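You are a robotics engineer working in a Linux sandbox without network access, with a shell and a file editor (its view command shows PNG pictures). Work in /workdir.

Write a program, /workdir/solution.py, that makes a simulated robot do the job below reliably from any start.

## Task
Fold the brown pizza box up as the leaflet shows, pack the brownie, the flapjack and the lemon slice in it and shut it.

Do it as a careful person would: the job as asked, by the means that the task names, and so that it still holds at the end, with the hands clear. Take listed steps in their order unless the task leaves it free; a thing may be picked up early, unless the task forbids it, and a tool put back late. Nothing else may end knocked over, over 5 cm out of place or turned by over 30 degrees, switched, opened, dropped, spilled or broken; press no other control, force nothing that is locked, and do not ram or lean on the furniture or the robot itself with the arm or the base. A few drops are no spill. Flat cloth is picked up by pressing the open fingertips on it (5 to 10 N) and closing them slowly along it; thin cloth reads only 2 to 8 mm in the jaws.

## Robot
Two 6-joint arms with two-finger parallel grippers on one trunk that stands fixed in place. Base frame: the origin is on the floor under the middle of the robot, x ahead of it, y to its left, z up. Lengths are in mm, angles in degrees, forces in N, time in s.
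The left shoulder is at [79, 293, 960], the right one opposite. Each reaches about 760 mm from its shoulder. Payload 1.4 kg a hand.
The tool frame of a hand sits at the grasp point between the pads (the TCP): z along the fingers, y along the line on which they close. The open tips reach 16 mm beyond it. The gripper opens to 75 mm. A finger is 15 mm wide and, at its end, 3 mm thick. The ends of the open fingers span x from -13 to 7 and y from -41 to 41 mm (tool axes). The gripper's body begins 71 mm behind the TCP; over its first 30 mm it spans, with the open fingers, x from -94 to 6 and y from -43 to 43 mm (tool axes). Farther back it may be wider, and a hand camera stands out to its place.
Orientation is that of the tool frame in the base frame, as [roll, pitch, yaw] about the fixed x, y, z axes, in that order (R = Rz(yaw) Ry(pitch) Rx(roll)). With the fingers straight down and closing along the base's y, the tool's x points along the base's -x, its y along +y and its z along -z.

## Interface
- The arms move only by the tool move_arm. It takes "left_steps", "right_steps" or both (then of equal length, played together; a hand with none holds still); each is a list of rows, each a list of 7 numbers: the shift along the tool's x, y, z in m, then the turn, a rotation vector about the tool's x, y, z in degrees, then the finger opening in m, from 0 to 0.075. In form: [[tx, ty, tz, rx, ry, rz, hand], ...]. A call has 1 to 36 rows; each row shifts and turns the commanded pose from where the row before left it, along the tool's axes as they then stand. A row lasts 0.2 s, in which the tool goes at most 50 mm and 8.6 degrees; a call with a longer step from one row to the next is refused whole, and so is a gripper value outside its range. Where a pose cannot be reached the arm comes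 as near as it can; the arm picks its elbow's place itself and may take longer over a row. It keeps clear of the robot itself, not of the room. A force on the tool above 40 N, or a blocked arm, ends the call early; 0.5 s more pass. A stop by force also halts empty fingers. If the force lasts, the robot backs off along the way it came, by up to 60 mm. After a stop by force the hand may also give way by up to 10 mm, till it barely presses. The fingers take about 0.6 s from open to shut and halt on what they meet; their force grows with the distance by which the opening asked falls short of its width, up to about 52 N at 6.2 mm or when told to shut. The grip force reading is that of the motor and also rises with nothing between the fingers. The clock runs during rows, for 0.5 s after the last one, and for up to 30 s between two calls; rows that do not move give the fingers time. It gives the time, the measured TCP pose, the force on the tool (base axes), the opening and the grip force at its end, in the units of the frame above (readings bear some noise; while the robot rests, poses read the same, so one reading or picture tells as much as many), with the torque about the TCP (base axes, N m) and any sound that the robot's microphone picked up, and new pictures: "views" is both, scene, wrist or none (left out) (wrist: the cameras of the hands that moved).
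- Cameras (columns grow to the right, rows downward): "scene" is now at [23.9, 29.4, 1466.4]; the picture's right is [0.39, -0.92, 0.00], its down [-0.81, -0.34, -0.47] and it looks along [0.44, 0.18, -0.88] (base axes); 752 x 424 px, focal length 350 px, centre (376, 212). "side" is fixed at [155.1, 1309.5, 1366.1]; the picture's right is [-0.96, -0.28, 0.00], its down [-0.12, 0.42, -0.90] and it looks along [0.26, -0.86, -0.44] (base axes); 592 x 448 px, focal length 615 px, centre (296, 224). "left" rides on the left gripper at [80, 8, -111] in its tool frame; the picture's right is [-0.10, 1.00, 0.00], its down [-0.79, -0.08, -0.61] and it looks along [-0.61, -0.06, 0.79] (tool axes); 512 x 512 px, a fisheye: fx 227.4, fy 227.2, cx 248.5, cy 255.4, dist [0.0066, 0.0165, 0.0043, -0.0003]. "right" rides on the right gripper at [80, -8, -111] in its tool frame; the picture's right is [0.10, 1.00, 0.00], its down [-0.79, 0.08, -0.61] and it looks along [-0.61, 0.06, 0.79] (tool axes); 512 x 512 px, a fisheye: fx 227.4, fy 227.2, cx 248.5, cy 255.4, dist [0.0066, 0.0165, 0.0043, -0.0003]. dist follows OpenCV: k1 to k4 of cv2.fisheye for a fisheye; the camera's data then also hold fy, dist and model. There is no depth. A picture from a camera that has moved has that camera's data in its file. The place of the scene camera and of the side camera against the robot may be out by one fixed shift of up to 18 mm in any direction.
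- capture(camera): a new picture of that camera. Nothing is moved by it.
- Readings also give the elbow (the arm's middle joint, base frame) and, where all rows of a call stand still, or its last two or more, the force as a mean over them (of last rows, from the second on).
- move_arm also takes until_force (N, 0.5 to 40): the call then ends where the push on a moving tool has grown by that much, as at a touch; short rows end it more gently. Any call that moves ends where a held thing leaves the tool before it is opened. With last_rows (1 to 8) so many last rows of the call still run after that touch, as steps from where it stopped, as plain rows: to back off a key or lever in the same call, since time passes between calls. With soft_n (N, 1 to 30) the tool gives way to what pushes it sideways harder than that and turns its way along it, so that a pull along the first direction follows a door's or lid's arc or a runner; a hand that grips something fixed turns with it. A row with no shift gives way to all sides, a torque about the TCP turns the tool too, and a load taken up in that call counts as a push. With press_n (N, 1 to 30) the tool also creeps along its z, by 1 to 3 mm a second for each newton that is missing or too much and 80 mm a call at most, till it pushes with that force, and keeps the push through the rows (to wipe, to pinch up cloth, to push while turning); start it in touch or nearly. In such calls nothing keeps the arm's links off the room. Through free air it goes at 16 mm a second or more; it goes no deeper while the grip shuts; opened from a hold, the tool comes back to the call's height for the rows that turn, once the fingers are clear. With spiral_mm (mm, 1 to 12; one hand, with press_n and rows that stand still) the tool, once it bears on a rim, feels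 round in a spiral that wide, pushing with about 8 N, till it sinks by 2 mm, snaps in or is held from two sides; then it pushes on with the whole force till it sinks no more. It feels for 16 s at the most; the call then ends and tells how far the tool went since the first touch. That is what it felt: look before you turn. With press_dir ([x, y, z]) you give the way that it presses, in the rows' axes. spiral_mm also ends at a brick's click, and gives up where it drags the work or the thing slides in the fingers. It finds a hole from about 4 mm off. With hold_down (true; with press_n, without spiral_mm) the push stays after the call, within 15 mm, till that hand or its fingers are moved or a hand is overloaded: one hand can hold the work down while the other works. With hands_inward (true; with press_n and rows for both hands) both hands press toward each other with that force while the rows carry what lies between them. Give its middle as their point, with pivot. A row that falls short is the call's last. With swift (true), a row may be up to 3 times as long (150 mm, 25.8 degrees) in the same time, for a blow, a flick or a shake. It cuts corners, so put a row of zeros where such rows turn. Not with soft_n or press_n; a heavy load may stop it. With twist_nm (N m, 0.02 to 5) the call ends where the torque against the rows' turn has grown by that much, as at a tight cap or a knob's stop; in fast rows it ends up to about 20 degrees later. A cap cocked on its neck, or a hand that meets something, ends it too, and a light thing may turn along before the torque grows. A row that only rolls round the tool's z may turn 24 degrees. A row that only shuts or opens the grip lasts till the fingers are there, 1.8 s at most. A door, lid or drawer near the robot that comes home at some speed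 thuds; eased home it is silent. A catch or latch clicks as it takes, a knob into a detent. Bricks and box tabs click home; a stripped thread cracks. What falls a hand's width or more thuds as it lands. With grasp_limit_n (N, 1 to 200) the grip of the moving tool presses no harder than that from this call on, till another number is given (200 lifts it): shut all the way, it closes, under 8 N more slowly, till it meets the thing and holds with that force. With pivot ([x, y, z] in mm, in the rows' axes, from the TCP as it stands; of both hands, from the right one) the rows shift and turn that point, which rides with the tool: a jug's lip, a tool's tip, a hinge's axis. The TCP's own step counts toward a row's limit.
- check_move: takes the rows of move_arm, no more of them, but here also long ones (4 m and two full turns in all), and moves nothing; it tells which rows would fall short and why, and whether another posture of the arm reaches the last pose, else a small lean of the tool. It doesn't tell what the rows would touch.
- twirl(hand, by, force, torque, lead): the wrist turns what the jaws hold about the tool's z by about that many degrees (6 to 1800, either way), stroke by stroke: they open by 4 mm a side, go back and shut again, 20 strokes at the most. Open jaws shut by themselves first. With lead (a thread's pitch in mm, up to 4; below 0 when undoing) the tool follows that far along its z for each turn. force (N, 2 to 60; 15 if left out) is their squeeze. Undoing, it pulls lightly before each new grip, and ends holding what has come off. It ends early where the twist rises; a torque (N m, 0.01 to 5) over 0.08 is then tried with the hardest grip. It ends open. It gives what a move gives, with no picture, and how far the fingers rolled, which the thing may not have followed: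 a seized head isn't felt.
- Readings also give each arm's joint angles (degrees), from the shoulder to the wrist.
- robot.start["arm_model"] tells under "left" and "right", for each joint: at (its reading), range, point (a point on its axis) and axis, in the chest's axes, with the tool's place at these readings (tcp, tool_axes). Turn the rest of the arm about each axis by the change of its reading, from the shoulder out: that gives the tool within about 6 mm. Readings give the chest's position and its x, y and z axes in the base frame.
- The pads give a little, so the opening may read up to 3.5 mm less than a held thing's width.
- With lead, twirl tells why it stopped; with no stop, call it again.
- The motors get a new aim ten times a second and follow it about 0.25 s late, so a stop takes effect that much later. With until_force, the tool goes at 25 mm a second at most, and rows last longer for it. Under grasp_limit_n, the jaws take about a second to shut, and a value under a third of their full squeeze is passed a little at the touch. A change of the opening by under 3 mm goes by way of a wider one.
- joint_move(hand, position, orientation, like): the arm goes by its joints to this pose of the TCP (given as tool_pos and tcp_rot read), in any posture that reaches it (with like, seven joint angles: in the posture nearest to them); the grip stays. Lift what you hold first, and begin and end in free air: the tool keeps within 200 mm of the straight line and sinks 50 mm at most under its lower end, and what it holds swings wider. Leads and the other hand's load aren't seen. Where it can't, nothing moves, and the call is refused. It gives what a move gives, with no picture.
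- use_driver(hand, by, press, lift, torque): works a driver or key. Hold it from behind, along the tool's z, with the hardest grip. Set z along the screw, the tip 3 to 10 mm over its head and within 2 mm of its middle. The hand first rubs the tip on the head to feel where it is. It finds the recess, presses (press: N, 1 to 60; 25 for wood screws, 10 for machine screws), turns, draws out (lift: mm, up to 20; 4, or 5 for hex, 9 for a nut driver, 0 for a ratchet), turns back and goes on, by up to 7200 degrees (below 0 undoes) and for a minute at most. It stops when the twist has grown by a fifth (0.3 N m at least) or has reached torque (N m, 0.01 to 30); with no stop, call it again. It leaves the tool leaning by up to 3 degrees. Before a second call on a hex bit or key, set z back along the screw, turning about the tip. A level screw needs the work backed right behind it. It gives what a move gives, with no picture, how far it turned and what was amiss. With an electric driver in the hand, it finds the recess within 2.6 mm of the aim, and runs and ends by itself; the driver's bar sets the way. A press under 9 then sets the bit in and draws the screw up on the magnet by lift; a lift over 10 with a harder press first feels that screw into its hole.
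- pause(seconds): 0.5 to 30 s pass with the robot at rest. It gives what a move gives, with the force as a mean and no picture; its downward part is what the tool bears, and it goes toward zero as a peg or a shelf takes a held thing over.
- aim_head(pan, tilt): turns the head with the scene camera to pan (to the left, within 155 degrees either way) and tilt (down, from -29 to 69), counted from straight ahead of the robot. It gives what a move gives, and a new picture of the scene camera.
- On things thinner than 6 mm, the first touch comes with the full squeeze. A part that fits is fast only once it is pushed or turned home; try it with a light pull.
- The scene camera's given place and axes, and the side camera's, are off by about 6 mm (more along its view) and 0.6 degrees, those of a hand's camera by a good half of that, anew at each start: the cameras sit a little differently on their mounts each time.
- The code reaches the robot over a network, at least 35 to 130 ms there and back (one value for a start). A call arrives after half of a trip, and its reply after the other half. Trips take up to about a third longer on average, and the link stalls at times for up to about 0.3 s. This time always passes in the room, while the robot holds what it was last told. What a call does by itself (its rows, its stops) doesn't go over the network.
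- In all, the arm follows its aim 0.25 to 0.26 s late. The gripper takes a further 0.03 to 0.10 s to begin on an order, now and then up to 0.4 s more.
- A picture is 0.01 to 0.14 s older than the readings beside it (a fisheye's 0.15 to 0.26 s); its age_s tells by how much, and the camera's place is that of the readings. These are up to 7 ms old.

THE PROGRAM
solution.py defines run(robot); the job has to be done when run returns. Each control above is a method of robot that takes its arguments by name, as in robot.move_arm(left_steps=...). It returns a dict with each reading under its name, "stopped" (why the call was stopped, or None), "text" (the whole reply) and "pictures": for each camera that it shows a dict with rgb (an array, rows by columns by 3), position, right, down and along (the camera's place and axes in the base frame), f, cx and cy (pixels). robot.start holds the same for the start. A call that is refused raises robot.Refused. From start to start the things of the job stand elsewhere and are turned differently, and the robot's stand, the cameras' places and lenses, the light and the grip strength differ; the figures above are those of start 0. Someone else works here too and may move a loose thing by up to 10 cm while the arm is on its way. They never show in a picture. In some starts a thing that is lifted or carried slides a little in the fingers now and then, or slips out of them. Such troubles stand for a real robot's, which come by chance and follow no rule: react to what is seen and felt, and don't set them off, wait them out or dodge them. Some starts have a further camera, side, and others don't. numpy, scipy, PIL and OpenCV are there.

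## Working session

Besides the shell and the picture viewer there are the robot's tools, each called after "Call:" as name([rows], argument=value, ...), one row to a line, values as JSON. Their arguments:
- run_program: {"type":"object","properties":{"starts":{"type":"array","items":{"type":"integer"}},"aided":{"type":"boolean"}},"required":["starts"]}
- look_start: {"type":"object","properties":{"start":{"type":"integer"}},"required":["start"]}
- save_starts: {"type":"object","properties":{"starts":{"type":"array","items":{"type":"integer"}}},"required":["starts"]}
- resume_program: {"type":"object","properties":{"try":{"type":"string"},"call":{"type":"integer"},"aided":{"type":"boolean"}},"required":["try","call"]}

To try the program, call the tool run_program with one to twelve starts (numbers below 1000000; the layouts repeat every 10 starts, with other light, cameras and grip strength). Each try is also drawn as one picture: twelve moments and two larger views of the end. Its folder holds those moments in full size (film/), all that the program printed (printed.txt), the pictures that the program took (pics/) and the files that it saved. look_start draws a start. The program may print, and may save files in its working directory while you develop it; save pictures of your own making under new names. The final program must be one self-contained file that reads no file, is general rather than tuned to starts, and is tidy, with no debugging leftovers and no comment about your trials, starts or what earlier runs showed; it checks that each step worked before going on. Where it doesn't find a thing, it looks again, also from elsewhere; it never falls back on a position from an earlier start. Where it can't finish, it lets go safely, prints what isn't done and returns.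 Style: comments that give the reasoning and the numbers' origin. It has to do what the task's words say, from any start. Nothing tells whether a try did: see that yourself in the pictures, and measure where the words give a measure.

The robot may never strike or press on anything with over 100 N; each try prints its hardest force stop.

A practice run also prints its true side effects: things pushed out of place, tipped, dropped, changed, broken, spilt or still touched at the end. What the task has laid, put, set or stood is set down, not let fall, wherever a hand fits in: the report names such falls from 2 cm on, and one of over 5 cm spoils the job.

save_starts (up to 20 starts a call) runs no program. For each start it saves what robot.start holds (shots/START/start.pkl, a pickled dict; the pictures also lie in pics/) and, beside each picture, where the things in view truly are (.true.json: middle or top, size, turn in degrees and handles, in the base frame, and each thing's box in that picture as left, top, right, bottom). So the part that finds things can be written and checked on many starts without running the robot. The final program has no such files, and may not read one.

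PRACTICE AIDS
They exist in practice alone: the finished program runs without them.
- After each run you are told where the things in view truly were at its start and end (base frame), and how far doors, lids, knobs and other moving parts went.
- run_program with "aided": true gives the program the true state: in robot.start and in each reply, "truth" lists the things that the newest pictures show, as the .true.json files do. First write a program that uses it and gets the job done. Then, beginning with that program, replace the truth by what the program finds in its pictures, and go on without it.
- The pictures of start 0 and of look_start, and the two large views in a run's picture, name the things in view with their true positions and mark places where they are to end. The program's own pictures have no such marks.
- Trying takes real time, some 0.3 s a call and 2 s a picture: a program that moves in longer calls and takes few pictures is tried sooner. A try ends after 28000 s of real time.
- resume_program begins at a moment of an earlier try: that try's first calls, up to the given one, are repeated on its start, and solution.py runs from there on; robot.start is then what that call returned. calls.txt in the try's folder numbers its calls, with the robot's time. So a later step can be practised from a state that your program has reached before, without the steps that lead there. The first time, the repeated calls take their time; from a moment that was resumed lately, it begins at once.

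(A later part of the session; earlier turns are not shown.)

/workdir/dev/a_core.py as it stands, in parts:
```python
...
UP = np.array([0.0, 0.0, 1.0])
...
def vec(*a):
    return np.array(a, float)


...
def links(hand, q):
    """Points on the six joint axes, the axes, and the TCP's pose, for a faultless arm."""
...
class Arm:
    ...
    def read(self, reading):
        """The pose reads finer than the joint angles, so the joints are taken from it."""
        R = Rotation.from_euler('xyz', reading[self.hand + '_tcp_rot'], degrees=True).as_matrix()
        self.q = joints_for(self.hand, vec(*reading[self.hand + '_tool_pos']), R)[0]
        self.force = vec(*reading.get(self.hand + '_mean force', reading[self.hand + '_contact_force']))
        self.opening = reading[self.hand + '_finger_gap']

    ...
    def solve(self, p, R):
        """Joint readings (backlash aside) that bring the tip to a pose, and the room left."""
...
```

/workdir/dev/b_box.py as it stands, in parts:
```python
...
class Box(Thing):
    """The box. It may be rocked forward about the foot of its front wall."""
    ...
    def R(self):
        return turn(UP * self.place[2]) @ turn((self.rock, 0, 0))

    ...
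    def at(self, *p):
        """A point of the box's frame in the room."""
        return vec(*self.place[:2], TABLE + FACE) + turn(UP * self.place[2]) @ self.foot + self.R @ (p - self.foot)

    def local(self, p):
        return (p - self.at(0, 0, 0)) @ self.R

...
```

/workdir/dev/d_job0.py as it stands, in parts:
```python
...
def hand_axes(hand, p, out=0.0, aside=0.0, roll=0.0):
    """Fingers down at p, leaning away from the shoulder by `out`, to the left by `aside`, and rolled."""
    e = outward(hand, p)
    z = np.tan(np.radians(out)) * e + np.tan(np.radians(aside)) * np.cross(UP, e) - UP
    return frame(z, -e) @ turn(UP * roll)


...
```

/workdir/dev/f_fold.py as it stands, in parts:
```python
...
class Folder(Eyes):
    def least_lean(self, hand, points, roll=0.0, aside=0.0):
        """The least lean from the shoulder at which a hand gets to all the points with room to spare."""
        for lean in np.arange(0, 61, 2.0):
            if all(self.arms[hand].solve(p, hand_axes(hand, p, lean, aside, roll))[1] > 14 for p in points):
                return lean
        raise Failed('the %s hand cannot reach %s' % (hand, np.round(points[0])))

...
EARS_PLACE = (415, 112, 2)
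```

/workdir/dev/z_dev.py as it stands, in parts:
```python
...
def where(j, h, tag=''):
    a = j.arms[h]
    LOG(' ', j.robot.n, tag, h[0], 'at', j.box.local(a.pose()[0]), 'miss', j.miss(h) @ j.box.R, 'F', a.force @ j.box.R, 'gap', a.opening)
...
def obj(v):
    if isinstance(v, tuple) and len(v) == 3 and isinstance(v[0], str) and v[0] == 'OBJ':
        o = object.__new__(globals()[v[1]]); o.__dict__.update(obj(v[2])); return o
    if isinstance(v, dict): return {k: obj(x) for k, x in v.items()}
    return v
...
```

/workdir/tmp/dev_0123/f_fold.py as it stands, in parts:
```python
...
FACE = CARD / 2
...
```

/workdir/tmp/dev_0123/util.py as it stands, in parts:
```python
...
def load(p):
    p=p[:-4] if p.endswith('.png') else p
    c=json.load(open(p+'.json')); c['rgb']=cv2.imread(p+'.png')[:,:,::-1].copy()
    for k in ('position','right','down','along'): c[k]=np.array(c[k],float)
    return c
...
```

```bash
cd /workdir; for s in 24 25; do echo == $s; ./lg 071_start$s 190 | awk '/MARK G/{p=1} p' | head -32 | grep -v -E "^ (fit|confirm)"; done
```

```text
== 24
== MARK G call 222 t 534.9
 223 30 grip 0.1 gap 22.4 tips [-13.2 -92.7 81.6] [-13.6 -71.3 88.4] F [4.4 2. 0.7]
 224 60 grip 0.5 gap 48.7 tips [-13. -102.9 56.2] [-13.5 -59.5 78.2] F [2.4 0.9 3.1]
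 225 90 grip 1.3 gap 60.9 tips [-11.7 -109.5 28.9] [-11.7 -54.5 55.] F [-3.2 -2.6 4.6]
 228 120 grip 0.6 gap 41 tips [-14.4 -101.8 26.4] [-14.5 -61.9 36.] F [-5.1 -4.2 5.]
 230 150 grip 2.5 gap 28.5 tips [-13.2 -97.2 22.9] [-13.3 -68.7 24.7] F [-5. -4.6 3.7]
 231 low grip 14.6 gap 33 tips [-16.1 -100.3 1.4] [-16. -67.3 1.7] F [-5. -5.7 7.1]
 232 squeezed grip 56.1 gap 8.4 tips [-14.9 -93.1 3.9] [-14.9 -84.7 4.] F [6.1 5.8 -0.4]
== MARK H call 232 t 556.5
 # 238 [heard click, click]
 238 on top grip 43.4 gap 0 tips [-16.1 -87.9 54.9] [-16.1 -87.9 54.9] F [1.7 0.8 6.3]
 239 12 grip 43.2 gap 0 tips [-16.8 -87.6 53.3] [-16.8 -87.6 53.3] F [3.1 2.5 14.2]
V 243 look [417.6 120.3 4.3] err [2.1 -0.1 0.1] front 90/90 top 80/87 inner 100/92 back 2/0 lid -2/0 side+ 90/89 fe+ 90/90 be+ 90/83 side- 90/90 fe- 90/90 be- 90/91
== MARK K6 call 244 t 582.2
 252 wall grip 55.8 gap 8.6 tips [-11.4 -97.4 17.2] [-11.4 -88.8 17.2] F [0. -1.2 2.9]
 # 254 [stopped in row 13 (left hand) the force on the tool passed its limit at 40 N (the readings are from after the stop); the commanded pose is now the measured one]
!! raising the back wall a move was cut short stopped in row 13 (left hand) the force on the tool passed its limit at 40 N (the readings are from after the stop); the commanded pose is now t
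V 259 lid [415.5 91. 7.7] err [-2.8 2.6 -0.6] front 90/ top 80/86 inner 100/ lid -1/0 side+ 90/89 fe+ 90/ be+ 90/82 side- 90/90 fe- 90/90 be- 90/91
 270 wall grip 55.4 gap 8.7 tips [-8.1 -95.6 19.5] [-8. -86.9 19.6] F [0.9 0.6 0.]
 # 273 [stopped in row 5 (left hand) the force on the tool passed its limit at 40 N (the readings are from after the stop); the commanded pose is now the measured one]
!! raising the back wall a move was cut short stopped in row 5 (left hand) the force on the tool passed its limit at 40 N (the readings are from after the stop); the commanded pose is now th
V 278 lid [414.6 99.4 7.3] err [-3.6 7.9 -0.9] front 90/ top 80/86 inner 100/ back 3/0 lid -8/0 side+ 90/89 fe+ 90/ be+ 90/82 side- 90/90 fe- 90/90 be- 90/91
 288 wall grip 56.5 gap 8.8 tips [-13.4 -99.4 16.8] [-13.4 -90.6 16.8] F [4.5 3.1 -0.5]
 # 292 [stopped in row 2 (left hand) the force on the tool passed its limit at 40 N (the readings are from after the stop); the commanded pose is now the measured one]
!! raising the back wall a move was cut short stopped in row 2 (left hand) the force on the tool passed its limit at 40 N (the readings are from after the stop); the commanded pose is now th
== 25
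== MARK G call 248 t 599
 249 30 grip 0.2 gap 23.1 tips [-11.9 -93.5 79.1] [-12.2 -71.4 86.] F [5.2 2. 1.3]
 250 60 grip 0.2 gap 49.3 tips [-12.5 -103.4 53.4] [-12.6 -59.2 75.2] F [-0.5 1.2 3.9]
 251 90 grip 1.1 gap 60.4 tips [-12.3 -106.2 29.6] [-12.3 -51.6 55.6] F [-2.8 -1.1 4.8]
 254 120 grip 0.2 gap 41.4 tips [-13.2 -98.5 30.6] [-13.3 -58.4 40.7] F [-5.2 -4.4 6.7]
 # 255 [stopped in row 5 (right hand) the held thing left the tool; the commanded pose is now the measured one]
 258 150 grip 2.5 gap 27.9 tips [-12.5 -95.5 22.9] [-12.7 -67.6 24.9] F [-0.1 -0.9 7.4]
 259 low grip 0 gap 31.4 tips [-15.7 -101.5 1.8] [-15.7 -70.1 1.5] F [-3.7 -5.9 8.6]
 260 squeezed grip 40.8 gap 8.6 tips [-13.6 -92. 3.6] [-13.6 -83.4 3.7] F [4.3 4.9 0.5]
== MARK H call 260 t 623
 266 on top grip 44.5 gap 0 tips [-18.9 -92. 49.] [-18.9 -92. 49.] F [-3. -2.6 6.9]
 267 12 grip 44.5 gap 0 tips [-22.1 -95.6 44.2] [-22.1 -95.6 44.2] F [4. 2.6 10.3]
 268 19 grip 44.1 gap 0 tips [-22.9 -95.8 42.4] [-22.9 -95.8 42.4] F [1.5 0.7 15.7]
 269 25 grip 44.7 gap 0 tips [-24.8 -96.7 39.9] [-24.8 -96.7 39.9] F [2.1 0.8 21.1]
V 273 look [416.4 125.2 3.7] err [0.4 -1.2 0.2] front 90/90 top 80/79 inner 100/100 back -2/ lid 2/ side+ 90/89 fe+ 90/90 be+ 90/85 side- 90/89 fe- 90/90 be- 90/87
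 # 285 [heard click, click]
 285 wall grip 58 gap 8.6 tips [-10.4 -96.4 9.9] [-10.4 -87.8 10.] F [2.7 3.2 -0.1]
 291 on top grip 44.1 gap 0.1 tips [-16.3 -95.5 53.9] [-16.4 -95.5 53.9] F [-1.4 0.8 11.]
 292 12 grip 44.5 gap 0.1 tips [-17.4 -94.8 53.2] [-17.5 -94.8 53.2] F [3.2 3.2 12.6]
V 296 look [417.6 130.6 4.5] err [0.5 3.2 1.] front 90/90 top 80/81 inner 100/98 back 1/0 side+ 90/89 fe+ 90/90 be+ 90/84 side- 90/89 fe- 90/90 be- 90/87
== MARK K6 call 297 t 700.4
 307 wall grip 57.8 gap 8.4 tips [-11.9 -95.8 18.] [-11.9 -87.4 18.] F [1.1 0.3 -0.1]
 # 310 [stopped in row 4 (left hand) the force on the tool passed its limit at 40 N (the readings are from after the stop); the commanded pose is now the measured one]
!! raising the back wall a move was cut short stopped in row 4 (left hand) the force on the tool passed its limit at 40 N (the readings are from after the stop); the commanded pose is now th
```

```bash
cd /workdir; sed -n '252,256p' runs/071_start24/calls.txt | cut -c1-250; echo; for s in 28 23 20; do echo == $s; ./lg 071_start$s 190 | awk '/MARK G/{p=1} /MARK K6/{p=0} p' | grep -v -E "^ (fit|confirm|File|  |~)" | grep -E "low|squee|top|!!|#|V|wall" | head -22; done; cd dev; cat > tr.py <<'E'
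# tr.py RUN from to names... : true angles at the kept views
import sys,glob,pickle
d=sorted(glob.glob(f'/workdir/runs/{sys.argv[1]}*'))[-1]
for f in sorted(glob.glob(d+'/view_*.pkl')):
    n=int(f[-7:-4])
    if int(sys.argv[2])<=n<=int(sys.argv[3]):
        v=pickle.load(open(f,'rb')); t=v[6]; b=t.get('box')
        print(n,v[0],b and (b['centre'],b['yaw'],b['tilt']),{k:round(t[k]['now']) for k in sys.argv[4:] if k in t})
E
for s in 21 26 27 20 23; do echo $s; n=$(grep "MARK side-" ../runs/071_start$s/log.txt | awk '{print $5}'); python3 tr.py 071_start$s $((n-1)) $((n+42)) side- side+; done
```

```text
252 594.7 s move_arm
253 596.0 s move_arm
254 599.3 s move_arm
255 604.2 s move_arm
256 605.9 s move_arm

== 28
 295 low grip 3 gap 32.2 tips [-12.4 -96.7 1.6] [-12.3 -64.5 1.5] F [-5.2 -6.9 9.2]
 296 squeezed grip 40.3 gap 8.6 tips [-12.3 -88.9 2.9] [-12.4 -80.3 3.] F [5.4 5.3 -0.8]
 302 on top grip 39.8 gap 0 tips [-14.2 -86.5 55.3] [-14.2 -86.5 55.3] F [0.3 1.4 9.4]
V 309 look [418.6 119.6 3.] err [1.1 -2.4 -1.] front 90/90 top 80/70 inner 100/108 back -2/ lid 2/ side+ 90/88 fe+ 90/90 be+ 90/87 side- 90/88 fe- 90/90 be- 90/97
 320 wall grip 52 gap 8.2 tips [-10.9 -96.8 6.1] [-10.9 -88.6 6.1] F [-1.1 -1.8 1.5]
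 326 on top grip 39.8 gap 0.1 tips [-11.2 -92.2 55.7] [-11.3 -92.2 55.7] F [-4.1 -2. 7.9]
V 333 look [418.7 117. 3.2] err [0.2 -2. -0.9] front 90/90 top 80/70 inner 100/108 back -2/ lid 2/ side+ 90/88 fe+ 90/90 be+ 90/87 side- 90/88 fe- 90/90 be- 90/97
 345 wall grip 52.1 gap 8.4 tips [-11.6 -96.2 6.1] [-11.7 -87.8 6.1] F [-2.3 -2.6 1.]
 351 on top grip 40.1 gap 0 tips [-14.7 -89.3 55.9] [-14.7 -89.3 55.9] F [2.1 2.8 10.4]
V 358 look [419.1 116. 3.3] err [0.6 -2. -0.8] front 90/90 top 80/70 inner 100/108 back -2/ lid 2/ side+ 90/88 fe+ 90/90 be+ 90/86 side- 90/88 fe- 90/90 be- 90/97
 369 wall grip 51.8 gap 8.5 tips [-10.2 -99. 7.3] [-10.2 -90.5 7.3] F [4.3 4.4 -0.1]
 375 on top grip 40.1 gap 0 tips [-11.1 -95.7 55.8] [-11.1 -95.7 55.8] F [1. 3.2 8.2]
V 382 look [419.6 111. 3.3] err [1. -3. -0.7] front 90/90 top 79/70 inner 99/108 back -2/ lid 2/ side+ 90/88 fe+ 90/90 be+ 90/86 side- 90/88 fe- 90/90 be- 90/97
 394 wall grip 52 gap 8.3 tips [-13.4 -100.5 7.3] [-13.5 -92.2 7.2] F [4.5 4.7 -0.1]
 # 398 [stopped in row 2 (right hand) the arm was blocked; the commanded pose is now the measured one]
!! locking the front wall a move was cut short stopped in row 2 (right hand) the arm was blocked; the commanded pose is now the measured one
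 # 400 [heard thud, thud]
 self.insist(locking the front wall, lambda self.clicks() > 1 and self.curl() > 165, step,
== 23
 211 low grip 0.4 gap 31.8 tips [-18.4 -100.1 2.2] [-18.5 -68.3 1.5] F [-4.7 -5.2 8.4]
 212 squeezed grip 39.5 gap 0.2 tips [-14.3 -83.9 3.6] [-14.3 -83.7 3.6] F [5.7 6.1 0.2]
!! locking the front wall the inner wall did not close on the ears
V 215 look [421.8 107.4 3.3] err [2.7 -2.9 -0.5] front 11/10 top 10/27 inner 19/0 side+ 86/85 fe+ 90/89 be+ 87/86 side- 90/87 fe- 91/89 be- 91/93
 # 230 [stopped in row 5 (right hand) the held thing left the tool; the commanded pose is now the measured one]
 236 low grip 13.4 gap 33.1 tips [-13.2 -96.1 1.9] [-13.4 -63. 1.7] F [-5.3 -6.4 7.7]
 237 squeezed grip 36.3 gap 8.4 tips [-12.4 -86.2 3.1] [-12.4 -77.8 3.2] F [5.9 5.8 0.5]
 # 243 [heard click, click]
 243 on top grip 39.8 gap 0.2 tips [-20.3 -84.6 54.9] [-20.5 -84.6 54.9] F [-1.9 -3.7 5.9]
V 248 look [422.8 119.8 4.4] err [2.8 2.6 0.6] front 90/90 top 80/82 inner 100/98 side+ 90/89 fe+ 90/90 be+ 90/85 side- 90/89 fe- 90/90 be- 90/92
== 20
 237 low grip 18.2 gap 34.6 tips [-21.8 -99.4 1.4] [-21.7 -64.8 1.4] F [-4.7 -6.4 8.]
 238 squeezed grip 42.8 gap 8.5 tips [-18.8 -88. 3.5] [-18.8 -79.5 3.7] F [5.6 6.1 1.1]
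 244 on top grip 40.3 gap 0 tips [-22.5 -84.3 55.3] [-22.5 -84.3 55.3] F [2. 2.2 9.]
V 251 look [415.7 122.9 3.8] err [1.2 -2.7 -0.2] front 90/90 top 80/70 inner 100/108 back -2/ lid 1/ side+ 90/89 fe+ 90/90 be+ 90/84 side- 90/89 fe- 90/90 be- 90/86
 262 wall grip 51.8 gap 8.4 tips [-8.9 -98.7 8.6] [-8.9 -90.3 8.6] F [-2.3 -1.7 1.2]
 267 on top grip 40.2 gap 0.1 tips [-12.5 -96.8 55.3] [-12.6 -96.8 55.3] F [-4. -2.3 7.]
V 274 look [417.5 118.4 3.7] err [1.1 -3.1 -0.3] front 98/90 top 80/70 inner 99/108 back -2/ lid 1/ side+ 90/88 fe+ 90/90 be+ 90/84 side- 90/88 fe- 90/90 be- 90/86
 285 wall grip 52.5 gap 8.5 tips [-10.8 -99.3 9.5] [-10.8 -90.8 9.5] F [0.2 0.4 0.1]
 291 on top grip 39.7 gap 0.2 tips [-17.1 -99.5 55.3] [-17.3 -99.5 55.3] F [-0.7 1.1 9.5]
V 298 look [419. 114.8 3.7] err [1.6 -2.7 -0.3] front 94/90 top 80/70 inner 100/108 back -2/ lid 1/ side+ 90/88 fe+ 90/90 be+ 90/84 side- 90/88 fe- 90/90 be- 90/86
 310 wall grip 51.7 gap 8.5 tips [-12.6 -98. 8.2] [-12.7 -89.5 8.2] F [-0.9 -1.3 0.1]
 316 on top grip 40.2 gap 0 tips [-16.2 -94.8 55.6] [-16.2 -94.8 55.6] F [0.1 1.1 9.6]
V 323 look [420.3 110. 3.8] err [3. -2.6 -0.2] front 94/90 top 80/70 inner 99/108 back -1/ lid 1/ side+ 90/88 fe+ 90/90 be+ 90/84 side- 90/88 fe- 90/90 be- 90/86
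 334 wall grip 51.6 gap 8.3 tips [-8.8 -96.9 9.4] [-8.8 -88.6 9.4] F [2.6 2.7 0.1]
 # 340 [heard click, click]
 340 on top grip 40.3 gap 0.1 tips [-12.9 -96.8 54.2] [-13. -96.8 54.1] F [-3.5 -1.2 7.1]
V 345 look [421.4 110.5 4.1] err [3.2 4. 0.1] front 94/90 top 80/81 inner 99/98 side+ 90/89 fe+ 90/90 be+ 90/84 side- 90/89 fe- 90/90 be- 90/86
21
103 left ([440.0, 122.0, 741.0], 37.0, 0) {'side-': 85, 'side+': 0}
107 right ([440.0, 122.0, 741.0], 37.0, 0) {'side-': 85, 'side+': 0}
131 left ([440.0, 123.0, 742.0], 37.0, 0) {'side-': 85, 'side+': 85}
134 left ([440.0, 123.0, 742.0], 37.0, 0) {'side-': 85, 'side+': 85}
140 left ([436.0, 103.0, 742.0], 10.0, 0) {'side-': 68, 'side+': 85}
143 left ([436.0, 103.0, 742.0], 10.0, 0) {'side-': 68, 'side+': 85}
26
115 left ([440.0, 127.0, 742.0], 39.0, 0) {'side-': 84, 'side+': 0}
119 right ([440.0, 127.0, 742.0], 39.0, 0) {'side-': 84, 'side+': 0}
138 left ([440.0, 126.0, 741.0], 39.0, 0) {'side-': 84, 'side+': 84}
141 left ([440.0, 126.0, 741.0], 39.0, 0) {'side-': 84, 'side+': 84}
147 left ([432.0, 103.0, 742.0], 10.0, 0) {'side-': 68, 'side+': 83}
150 left ([432.0, 103.0, 742.0], 10.0, 0) {'side-': 68, 'side+': 83}
156 left ([426.0, 113.0, 742.0], 4.0, 0) {'side-': 68, 'side+': 83}
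27
152 left ([412.0, 126.0, 741.0], 36.0, 0) {'side-': 85, 'side+': 0}
156 right ([412.0, 126.0, 741.0], 36.0, 0) {'side-': 85, 'side+': 0}
177 left ([412.0, 127.0, 741.0], 36.0, 0) {'side-': 85, 'side+': 86}
180 left ([412.0, 127.0, 741.0], 36.0, 0) {'side-': 85, 'side+': 86}
186 left ([419.0, 102.0, 742.0], 11.0, 0) {'side-': 73, 'side+': 85}
189 left ([419.0, 102.0, 742.0], 11.0, 0) {'side-': 73, 'side+': 85}
195 left ([417.0, 104.0, 742.0], 4.0, 0) {'side-': 73, 'side+': 85}
20
120 left ([417.0, 124.0, 741.0], 37.0, 0) {'side-': 85, 'side+': 0}
124 right ([417.0, 124.0, 741.0], 37.0, 0) {'side-': 85, 'side+': 0}
146 left ([417.0, 124.0, 741.0], 37.0, 0) {'side-': 85, 'side+': 86}
149 left ([417.0, 124.0, 741.0], 37.0, 0) {'side-': 85, 'side+': 86}
155 left ([417.0, 102.0, 742.0], 10.0, 0) {'side-': 85, 'side+': 85}
158 left ([417.0, 102.0, 742.0], 10.0, 0) {'side-': 85, 'side+': 85}
23
95 left ([432.0, 124.0, 741.0], 38.0, 0) {'side-': 86, 'side+': 0}
99 right ([432.0, 124.0, 741.0], 38.0, 0) {'side-': 86, 'side+': 0}
118 left ([432.0, 125.0, 741.0], 38.0, 0) {'side-': 86, 'side+': 84}
121 left ([432.0, 125.0, 741.0], 38.0, 0) {'side-': 86, 'side+': 84}
127 left ([431.0, 98.0, 742.0], 12.0, 0) {'side-': 77, 'side+': 84}
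130 left ([431.0, 98.0, 742.0], 12.0, 0) {'side-': 77, 'side+': 84}
136 left ([429.0, 103.0, 742.0], 3.0, 0) {'side-': 77, 'side+': 84}
```

```bash
cd /workdir/dev; sed -n '/def hull/,/def fold_axes/p' plan.py; cat > q_.py <<'E'
exec(open('vv.py').read().split("if __name__")[0]); exec(open('f_fold.py').read())
import pickle
def state(run,m):
    n,d,t=pickle.load(open(glob.glob(f'/workdir/runs/{run}*/mark_{m}.pkl')[0],'rb')); j=object.__new__(Folder); j.__dict__.update(obj(d)); return j
for s in (21,26,27,20,23):
    j=state(f'071_start{s}','K4'); goal=vec(*EARS_PLACE); start=j.box.place
    boxes=[Box(*p) for p in np.linspace(start,goal,4)]
    for hand,spot in (('left',(8,128,FACE)),('right',(-40,-170,FACE))):
        pts=[b.at(*spot) for b in boxes]; lean=j.least_lean(hand,[p+80*UP for p in pts])
        print(s,hand,lean,*[b.local(p+hand_axes(hand,p,lean)@vec(80,0,-127)) for b,p in zip(boxes,pts)])
E
python3 q_.py; ../lg 071_start21 | grep slid | tail -4
```

```text
def hull(g):
    P=[]
    for s in (-1,1):
        P+=[(7,s*(g/2+22),-72,0),(-50,s*(g/2+15),-50,0),(-92,s*(g/2+15),-72,0),(6,s*42,-85,0),(-94,s*42,-85,0),(-44,s*42,-85,0),(6,s*42,-105,0),(-94,s*42,-105,0),(7,s*(g/2+12),-36,0),(-25,s*(g/2+9),-25,0)]
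    P+=[(86,0,-133,18),(50,0,-135,8),(15,0,-135,8),(-44,0,-135,30),(-44,0,-165,30),(-44,0,-195,32),(-80,0,-115,15)]
    return np.array(P,float)
def balls(hand,p,R,g=3):
    q,room=joints_for(hand,p-R@TIP,R)
    P,A,_,_=links(hand,q); H=hull(g)
    out=[np.c_[p+H[:,:3]@R.T,H[:,3]]]
    d=unit(P[4]-P[3]); o=np.cross(A[3],d); 
    o=-o if o@unit(P[3]-P[2])<0 else o
    e=[(*(P[4]+o*60),38),(*P[3],42)]
    for t in np.linspace(0,1,7): e.append((*(P[2]+(P[3]-P[2])*t+(0,0,45*(1-t))),42))
    for t in np.linspace(0,1,7): e.append((*(P[1]+(P[2]-P[1])*t),45))
    return np.r_[out[0],np.array(e)],room,q
def to_box(B,box,skip=()):
    best=(1e9,'')
    for n,(R,t) in panel_poses(box.angles).items():
        if n in skip: continue
        L=(box.local(B[:,:3])-t)@R; line=PANELS[n][3]
        d=(np.linalg.norm(L-np.clip(L,line.min(0),line.max(0)),axis=1)-B[:,3]-1.5).min()
        best=min(best,(d,n))
    return best
def apart(B1,B2):
    return (np.linalg.norm(B1[:,None,:3]-B2[None,:,:3],axis=2)-B1[:,None,3]-B2[None,:,3]).min()
def fold_axes(box,name,lean,flip,pitch):
21 left 0.0 [-43.11 189.54 128.45] [-56.4  175.47 128.45] [-65.38 159.86 128.45] [-70.4  143.91 128.45]
21 right 18.0 [-154.56 -156.72   97.51] [-154.68 -182.21   97.51] [-148.48 -209.16   97.51] [-134.62 -235.93   97.51]
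26 left 0.0 [-41.07 191.18 128.45] [-55.44 176.74 128.45] [-65.09 160.53 128.45] [-70.4  143.91 128.45]
26 right 18.0 [-154.26 -154.34   97.51] [-154.85 -180.5    97.51] [-148.79 -208.28   97.51] [-134.62 -235.93   97.51]
27 left 0.0 [-44.25 188.58 128.45] [-57.   174.63 128.45] [-65.58 159.4  128.45] [-70.4  143.91 128.45]
27 right 16.0 [-151.5  -160.47  101.48] [-150.99 -184.29  101.48] [-144.79 -209.27  101.48] [-131.82 -233.98  101.48]
20 left 0.0 [-44.52 188.34 128.45] [-57.12 174.47 128.45] [-65.61 159.32 128.45] [-70.4  143.91 128.45]
20 right 14.0 [-148.   -161.38  105.32] [-147.4  -184.26  105.32] [-141.37 -208.24  105.32] [-128.9  -231.94  105.32]
23 left 0.0 [-41.89 190.54 128.45] [-55.86 176.18 128.45] [-65.23 160.22 128.45] [-70.4  143.91 128.45]
23 right 18.0 [-154.42 -155.57   97.51] [-154.76 -181.41   97.51] [-148.62 -208.76   97.51] [-134.62 -235.93   97.51]
 136 slid l at [4.7 123.5 1.5] miss [-3.3 -4.5 0.] F [-4.2 1.3 8.6] gap 0
 136 slid r at [-41. -174.5 -0.7] miss [-1. -4.5 -4.3] F [4.4 1.1 2.7] gap 0
 145 slid l at [4.2 126.5 1.3] miss [-3.8 -1.5 -0.1] F [-4.3 -0.2 8.8] gap 0
 145 slid r at [-35.9 -162.9 0.8] miss [4.1 7.1 -0.7] F [2.6 1.4 6.] gap 0
```

```bash
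cd /workdir/dev; ./vw 071_start24 -k 0.7 -n 3 film >/dev/null; python3 - <<'E'
import cv2,glob
print(sorted(glob.glob('/workdir/runs/071_start24/film/*')))
E
sed -n '248,295p' ../runs/071_start24/calls.txt | tr '\n' ';' | sed 's/move_arm/m/g'; cat ../runs/071_start24/printed.txt | head -3 | cut -c1-300
```

```text
['/workdir/runs/071_start24/film/00_0s.png', '/workdir/runs/071_start24/film/01_36s.png', '/workdir/runs/071_start24/film/02_55s.png', '/workdir/runs/071_start24/film/03_78s.png', '/workdir/runs/071_start24/film/04_118s.png', '/workdir/runs/071_start24/film/05_172s.png', '/workdir/runs/071_start24/film/06_233s.png', '/workdir/runs/071_start24/film/07_325s.png', '/workdir/runs/071_start24/film/08_460s.png', '/workdir/runs/071_start24/film/09_540s.png', '/workdir/runs/071_start24/film/10_638s.png', '/workdir/runs/071_start24/film/11_733s.png']
248 589.1 s m;249 590.0 s m;250 590.9 s m;251 592.5 s m;252 594.7 s m;253 596.0 s m;254 599.3 s m;255 604.2 s m;256 605.9 s m;257 611.9 s m;258 614.3 s m;259 614.4 s capture;260 620.6 s m;261 624.5 s m;262 624.6 s capture;263 626.1 s m;264 626.9 s m;265 627.7 s m;266 629.3 s m;267 630.1 s m;268 631.0 s m;269 631.8 s m;270 633.8 s m;271 634.9 s m;272 638.1 s m;273 639.6 s m;274 644.4 s m;275 646.0 s m;276 652.1 s m;277 654.5 s m;278 654.6 s capture;279 659.0 s m;280 663.3 s m;281 663.5 s capture;282 665.0 s m;283 665.8 s m;284 666.6 s m;285 668.2 s m;286 669.3 s m;287 670.1 s m;288 672.2 s m;289 673.2 s m;290 676.5 s m;291 678.1 s m;292 679.1 s m;293 680.9 s m;294 686.0 s m;295 687.6 s m;raising the back wall: a move was cut short: stopped in row 13 (left hand): the force on the tool passed its limit at 40 N (the readings are from after the stop); the commanded pose is now the measured one; trying again
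raising the back wall: a move was cut short: stopped in row 5 (left hand): the force on the tool passed its limit at 40 N (the readings are from after the stop); the commanded pose is now the measured one; trying again
raising the back wall: a move was cut short: stopped in row 2 (left hand): the force on the tool passed its limit at 40 N (the readings are from after the stop); the commanded pose is now the measured one; trying again
```

View /workdir/runs/071_start24/film.png

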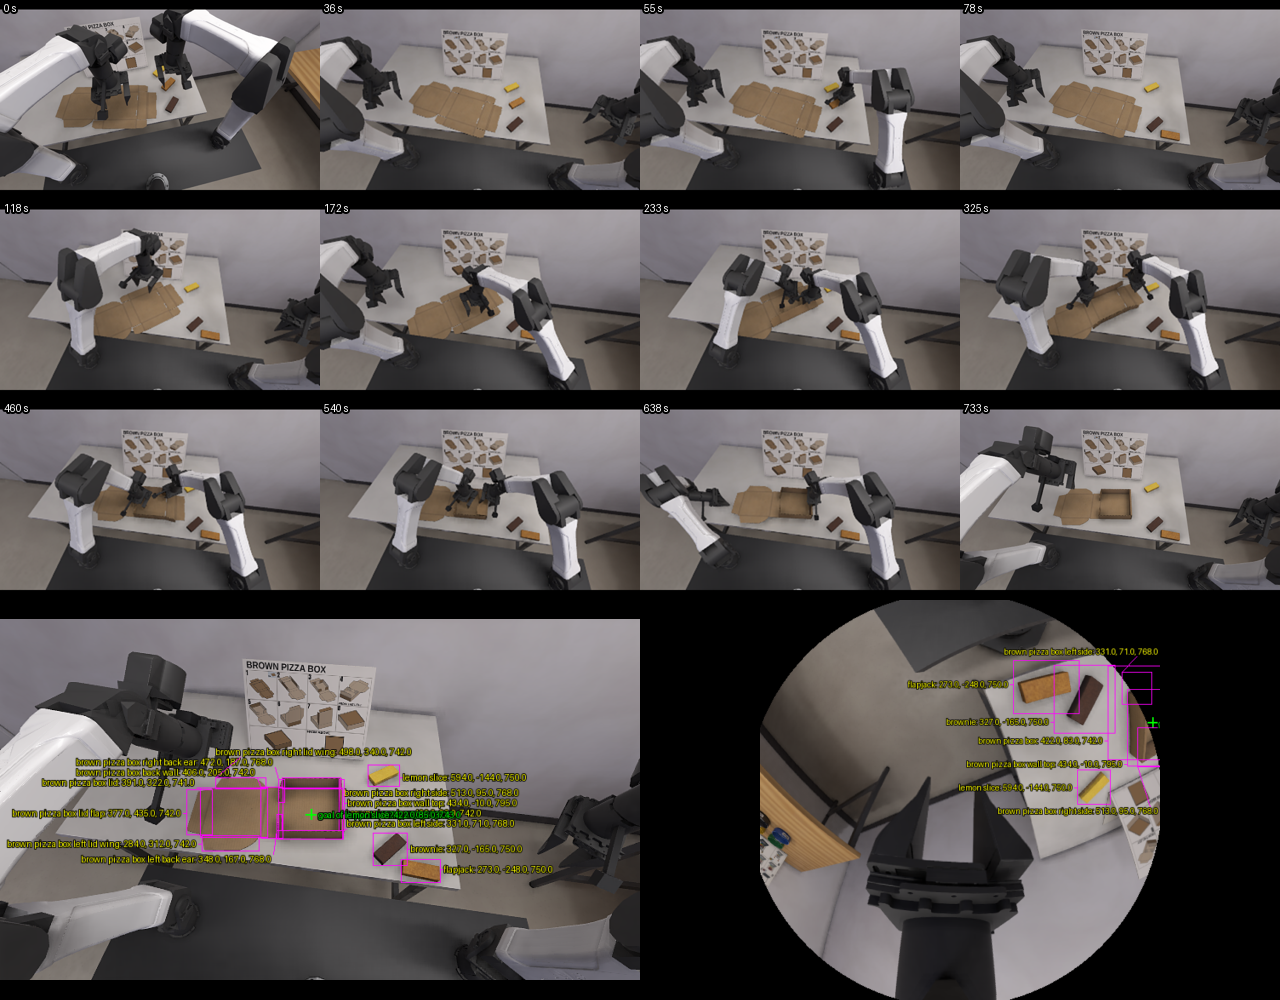

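```bash
cd /workdir/dev; python3 - <<'E'
s=open('dry').read()
s=s.replace("""    return o(self,p,R,push)
""","""    out=o(self,p,R,push)
    P,A,tcp,ax=S.links(self.hand,self.aim_q); J=np.c_[np.cross(A,(tcp-P)/1000),A]
    f=np.linalg.norm(np.linalg.solve(J,self.way*S.vec(.5,1.4,1.3,1,.9,.7)*S.STIFF+J@push)[:3])
    if f>PH: note(('phantom',self.hand,here()),-f,p.round(),self.aim_q.round())
    return out
PH=float(os.environ.get('PH',24))
""")
open('dry','w').write(s)
E
PH=20 ./dry 4 | grep phantom; python3 - <<'E'
import pickle,glob,numpy as np
np.set_printoptions(precision=2,suppress=True,linewidth=200)
for s in (20,23,24,25):
    n,d,t=pickle.load(open(f'/workdir/runs/071_start{s}/mark_K6.pkl','rb'))
    a=d['arms']['left'][2]; print(s,a['drag'].ravel(),a['fault'][:6])
E
```

```text
phantom right run:1888 start:1881 -25 L4 [319.  60. 891.] [54. 41. 64. 66. 90.  0.]
phantom left bring:1035 slide:1028 -24 L4 [428. 235. 743.] [10. 46. 92. 41. 90.  0.]
phantom right bring:1035 slide:1028 -30 L4 [509. -22. 745.] [32. 59. 66. 34. 90. -0.]
phantom right bring:1035 slide:1031 -26 L4 [509. -22. 745.] [32. 59. 66. 34. 90. -0.]
phantom right slide:1032 park:822 -26 L4 [516. -78. 854.] [26. 48. 62. 52. 90. -0.]
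phantom left bring:1035 look:914 -22 L4 [405. 148. 936.] [24. 29. 74. 72. 90. -0.]
phantom left look:920 park:822 -21 L4 [406. 195. 943.] [17. 25. 78. 72. 90.  0.]
phantom left run:1888 second:1883 -24 L4 [415. 133. 941.] [25. 30. 71. 72. 90.  0.]
phantom right run:1888 second:1883 -30 L4 [319.  76. 831.] [48. 54. 58. 65. 75. 14.]
phantom left raise_side:1119 hold:1044 -22 L4 [477.  82. 746.] [15. 50. 93. 16. 60. 22.]
phantom right scoop:1092 lift_edge:1072 -22 L4 [363. -24. 740.] [37. 52. 83. 52. 91. 84.]
phantom left scoop:1092 lift_edge:1073 -26 L4 [482. 281. 740.] [  9.  50.  86.  40.  95. -39.]
phantom right scoop:1092 lift_edge:1073 -30 L4 [363. -24. 740.] [37. 52. 83. 52. 91. 84.]
phantom right scoop:1092 lift_edge:1075 -32 L4 [371. -17. 778.] [37. 50. 77. 60. 91. 84.]
phantom left scoop:1092 lift_edge:1080 -24 L4 [473. 272. 780.] [ 10.  44.  87.  45.  96. -37.]
phantom right scoop:1092 lift_edge:1080 -30 L4 [373. -15. 780.] [37. 50. 75. 61. 91. 84.]
phantom left raise_side:1121 scoop:1093 -28 L4 [482. 281. 740.] [  5.  57.  72.  54.  86. -42.]
phantom right raise_side:1121 scoop:1093 -23 L4 [363. -24. 740.] [ 36.  42. 102.  32.  89.  83.]
phantom right raise_side:1121 scoop:1096 -24 L4 [376. -12. 772.] [36. 41. 94. 40. 89. 83.]
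phantom right fold_sides:1147 raise_side:1124 -27 L4 [420.  29. 780.] [37. 53. 71. 52. 89. 84.]
phantom left fold_sides:1147 raise_side:1126 -23 L4 [477.  82. 746.] [15. 50. 93. 16. 60. 22.]
phantom right fold_sides:1147 raise_side:1126 -29 L4 [429.  38. 767.] [37. 57. 65. 52. 89. 84.]
phantom left fold_sides:1147 raise_side:1130 -22 L4 [477.  82. 746.] [15. 50. 93. 16. 60. 22.]
phantom right fold_sides:1147 raise_side:1130 -23 L4 [425.  33. 774.] [37. 55. 68. 52. 89. 84.]
phantom left fold_sides:1147 look:914 -22 L4 [405. 148. 936.] [24. 29. 74. 72. 90.  0.]
phantom left fold_sides:1147 raise_side:1118 -22 L4 [491. 289. 840.] [  7.  44.  73.  60.  94. -40.]
phantom right raise_side:1119 hold:1042 -21 L4 [373. 179. 830.] [ 63.  48.  76.  29.  96. -91.]
phantom right raise_side:1119 hold:1044 -22 L4 [373. 179. 745.] [ 63.  57.  80.  15.  96. -91.]
phantom left scoop:1092 lift_edge:1075 -26 L4 [476. 275. 776.] [ 10.  45.  86.  44.  96. -38.]
phantom left raise_side:1121 scoop:1096 -28 L4 [482. 281. 740.] [  5.  57.  72.  54.  86. -42.]
phantom left fold_sides:1147 raise_side:1124 -25 L4 [459. 260. 782.] [  8.  48.  79.  56.  86. -39.]
phantom right unpin:1055 park:822 -20 L4 [418. 119. 842.] [ 56.  44.  78.  32.  95. -84.]
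phantom right bring:1035 slide:1025 -28 L4 [509. -22. 825.] [32. 53. 59. 48. 90. -0.]
phantom right fold_ears:1196 hold:1044 -26 L4 [409.  26. 746.] [43. 44. 98. 11. 90.  0.]
phantom left fold_ears:1196 push_ear:1163 -26 L4 [526. 250. 809.] [ 1. 53. 63. 62. 90. 63.]
phantom left fold_ears:1196 push_ear:1165 -24 L4 [518. 254. 760.] [ 1. 55. 71. 52. 90. 63.]
phantom left fold_ears:1196 stand_corner:1176 -29 L4 [535. 189. 815.] [ 8. 55. 59. 63. 90. 70.]
phantom left fold_ears:1196 stand_corner:1179 -26 L4 [532. 189. 780.] [ 8. 56. 64. 56. 90. 70.]
phantom right fold_ears:1196 unpin:1054 -23 L4 [409.  26. 746.] [43. 44. 98. 11. 90.  0.]
phantom left fold_ears:1196 look:914 -21 L4 [407. 136. 936.] [25. 28. 75. 70. 90.  0.]
phantom left fold_ears:1196 hold:1044 -27 L4 [417. 183. 745.] [ 18.  31. 119.   9.  90.   0.]
phantom right fold_ears:1196 push_ear:1163 -25 L4 [518. -46. 809.] [23. 54. 63. 51. 88. 79.]
phantom right fold_ears:1196 push_ear:1165 -25 L4 [465.  29. 762.] [34. 55. 72. 41. 90. 89.]
phantom right fold_ears:1196 stand_corner:1176 -29 L4 [526.  15. 815.] [29. 56. 59. 47. 88. 84.]
phantom right fold_ears:1196 stand_corner:1179 -27 L4 [523.  15. 780.] [29. 58. 64. 41. 88. 84.]
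phantom right fold_ears:1196 push_ear:1168 -22 L4 [371.  41. 763.] [42. 52. 76. 52. 90. 91.]
phantom left fold_ears:1196 unpin:1054 -24 L4 [417. 183. 745.] [ 18.  31. 119.   9.  90.   0.]
phantom left fold_front:1308 hold:1044 -23 L4 [416. 158. 744.] [ 22.  39. 104.  27.  90.   0.]
phantom left raise_front:1210 scoop:1093 -23 L4 [416. 158. 744.] [ 22.  39. 104.  27.  90.   0.]
phantom right raise_front:1210 scoop:1093 -21 L4 [ 390. -102.  740.] [26. 45. 95. 37. 86. 29.]
phantom right fold_front:1308 raise_front:1217 -21 L4 [396.   7. 830.] [41. 38. 84. 44. 97. 44.]
phantom left roll_over:1243 unpin:1054 -20 L4 [416. 158. 744.] [ 22.  39. 104.  27.  90.   0.]
phantom right fold_front:1308 roll_over:1236 -23 L4 [397.  24. 764.] [41. 53. 73. 46. 93. 44.]
phantom right fold_front:1308 roll_over:1249 -26 L4 [397.  26. 744.] [42. 58. 69. 48. 95. 45.]
phantom right fold_front:1308 roll_over:1252 -25 L4 [397.  26. 744.] [42. 58. 69. 48. 95. 45.]
phantom right fold_front:1308 lock_roll:1266 -23 L4 [396.  16. 744.] [42. 56. 72. 47. 95. 44.]
phantom right fold_front:1308 lock_roll:1267 -31 L4 [396.  17. 843.] [45. 52. 56. 66. 97. 13.]
phantom right lock_roll:1280 park:822 -23 L4 [413. -17. 854.] [ 46.  44.  69.  60.  99. -35.]
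phantom left fold_front:1308 look:914 -21 L4 [407. 136. 936.] [25. 28. 75. 70. 90.  0.]
phantom right take_wall:1322 grip_wall:1287 -21 L4 [398.  15. 851.] [ 44.  40.  76.  52. 103.  46.]
phantom left raise_back:1395 raise_lid:1377 -20 L4 [362. 505. 828.] [-52.  48.  80.  69.  44. -43.]
phantom left raise_back:1395 raise_lid:1378 -20 L4 [364. 493. 748.] [-50.  56.  86.  54.  44. -41.]
phantom left raise_back:1395 raise_lid:1379 -20 L4 [413. 146. 992.] [23. 14. 83. 64. 96. 31.]
phantom left raise_back:1395 raise_lid:1383 -20 L4 [414. 137. 985.] [24. 15. 83. 62. 97. 32.]
phantom right fold_wing:1418 carry:1346 -29 L4 [502. -46. 761.] [ 24.  61.  59.  47.  71. -16.]
phantom right fold_flap:1433 carry:1346 -25 L4 [494. -46. 761.] [ 25.  57.  67.  41.  73. -10.]
phantom left fold_flap:1441 bend:1400 -27 L4 [477. 390. 973.] [-27.  35.  64.  74.  47. -27.]
phantom left fold_flap:1441 bend:1402 -24 L4 [475. 377. 953.] [-26.  33.  73.  66.  47. -25.]
phantom left fold_flap:1441 bend:1403 -21 L4 [472. 364. 933.] [-24.  31.  80.  59.  47. -23.]
phantom left fold_flap:1441 bend:1408 -21 L4 [472. 364. 933.] [-23.  28.  83.  57.  51. -23.]
phantom right pack:1770 look:914 -32 L4 [411. -23. 936.] [38. 40. 55. 73. 90. -0.]
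phantom right look:920 park:822 -29 L4 [426. -72. 944.] [32. 37. 60. 73. 90. -0.]
phantom right lay:1725 bring_over:1645 -27 L4 [386.  40. 828.] [46. 50. 64. 57. 94. 23.]
phantom right pack:1791 shove:1750 -24 L4 [389.  39. 752.] [45. 56. 71. 45. 94. 23.]
phantom right draw:1615 hover:1600 -28 L4 [ 594. -144.  810.] [11. 57. 58. 49. 89. 85.]
phantom right pack:1791 draw:1623 -26 L4 [ 584. -148.  762.] [11. 58. 68. 39. 89. 85.]
phantom right look_for:1757 look:914 -32 L4 [411. -23. 936.] [38. 40. 55. 73. 90.  0.]
phantom right lift:1630 hover:1600 -26 L4 [ 518. -180.  826.] [13. 51. 62. 63. 99. 67.]
phantom right shut:1533 lower_lid:1472 -20 L4 [417.   6. 768.] [ 42.  47.  83.  35. 101.  35.]
phantom right shut:1533 tuck:1492 -20 L4 [415.  18. 889.] [41. 32. 82. 43. 96. 37.]
20 [0.39 0.95 0.95 0.73 0.67 0.65 0.4  1.1  0.93 0.67 0.69 0.59] [ 0.31  0.37 -0.33 -0.96  0.06  1.3 ]
23 [0.73 1.15 0.65 0.7  0.81 0.99 0.29 1.1  0.95 0.65 0.6  0.54] [-1.05  0.77 -0.26  4.22  0.09 -3.02]
24 [0.36 1.08 0.94 0.85 0.81 0.68 0.43 1.14 1.08 0.64 0.74 0.77] [-0.74  0.15  0.67  1.4   1.79  0.7 ]
25 [0.29 1.01 0.85 0.78 0.69 0.42 0.53 1.2  0.86 0.56 0.71 0.74] [ 0.12  0.32 -0.46  1.79  0.68  0.68]
```

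```bash
cd /workdir/dev; python3 - <<'E'
s=open('dry').read()
s=s.replace("""    return out
PH=float(os.environ.get('PH',24))""","""    H=G['hull'](self.gap); z=(p+H[:,:3]@R.T)[:,2]-H[:,3]-S.TABLE
    k=np.argmin(np.where(H[:,2]<-40,z,99))
    if z[k]<25: note(('table',self.hand,here()),z[k],H[k],p.round())
    return out
PH=float(os.environ.get('PH',33))""")
open('dry','w').write(s)
E
./dry 4 | grep -E "table|phantom"; ../lg 071_start25 | awk '/MARK K6/{p=1} p' | grep -E "^V|#" | cut -c1-110
```

```text
table left raise_back:1395 raise_lid:1377 12 L4 [  7.   59.5 -72.    0. ] [362. 505. 748.]
 # 310 [stopped in row 4 (left hand) the force on the tool passed its limit at 40 N (the readings are from aft
V 315 lid [412.1 97.6 7.7] err [-2.6 6.2 0.1] front 90/ top 80/81 inner 100/ lid -3/0 side+ 90/89 fe+ 90/ be+ 
 # 330 [stopped in row 4 (left hand) the force on the tool passed its limit at 40 N (the readings are from aft
V 335 lid [415.9 95.8 7.8] err [-1.8 6.3 0.3] front 90/ top 80/81 inner 100/ lid -4/0 side+ 90/89 fe+ 90/ be+ 
 # 350 [stopped in row 5 (left hand) the force on the tool passed its limit at 40 N (the readings are from aft
V 355 lid [415.5 95.5 7.9] err [-2.2 6.1 -0.6] front 90/ top 80/81 inner 100/ lid -4/0 side+ 90/89 fe+ 90/ be+
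 # 368 [stopped in row 4 (left hand) the force on the tool passed its limit at 40 N (the readings are from aft
V 373 lid [416.5 96.6 8.] err [-3.3 6.2 -0.5] front 90/ top 80/82 inner 100/ lid -4/0 side+ 90/89 fe+ 90/ be+ 
```

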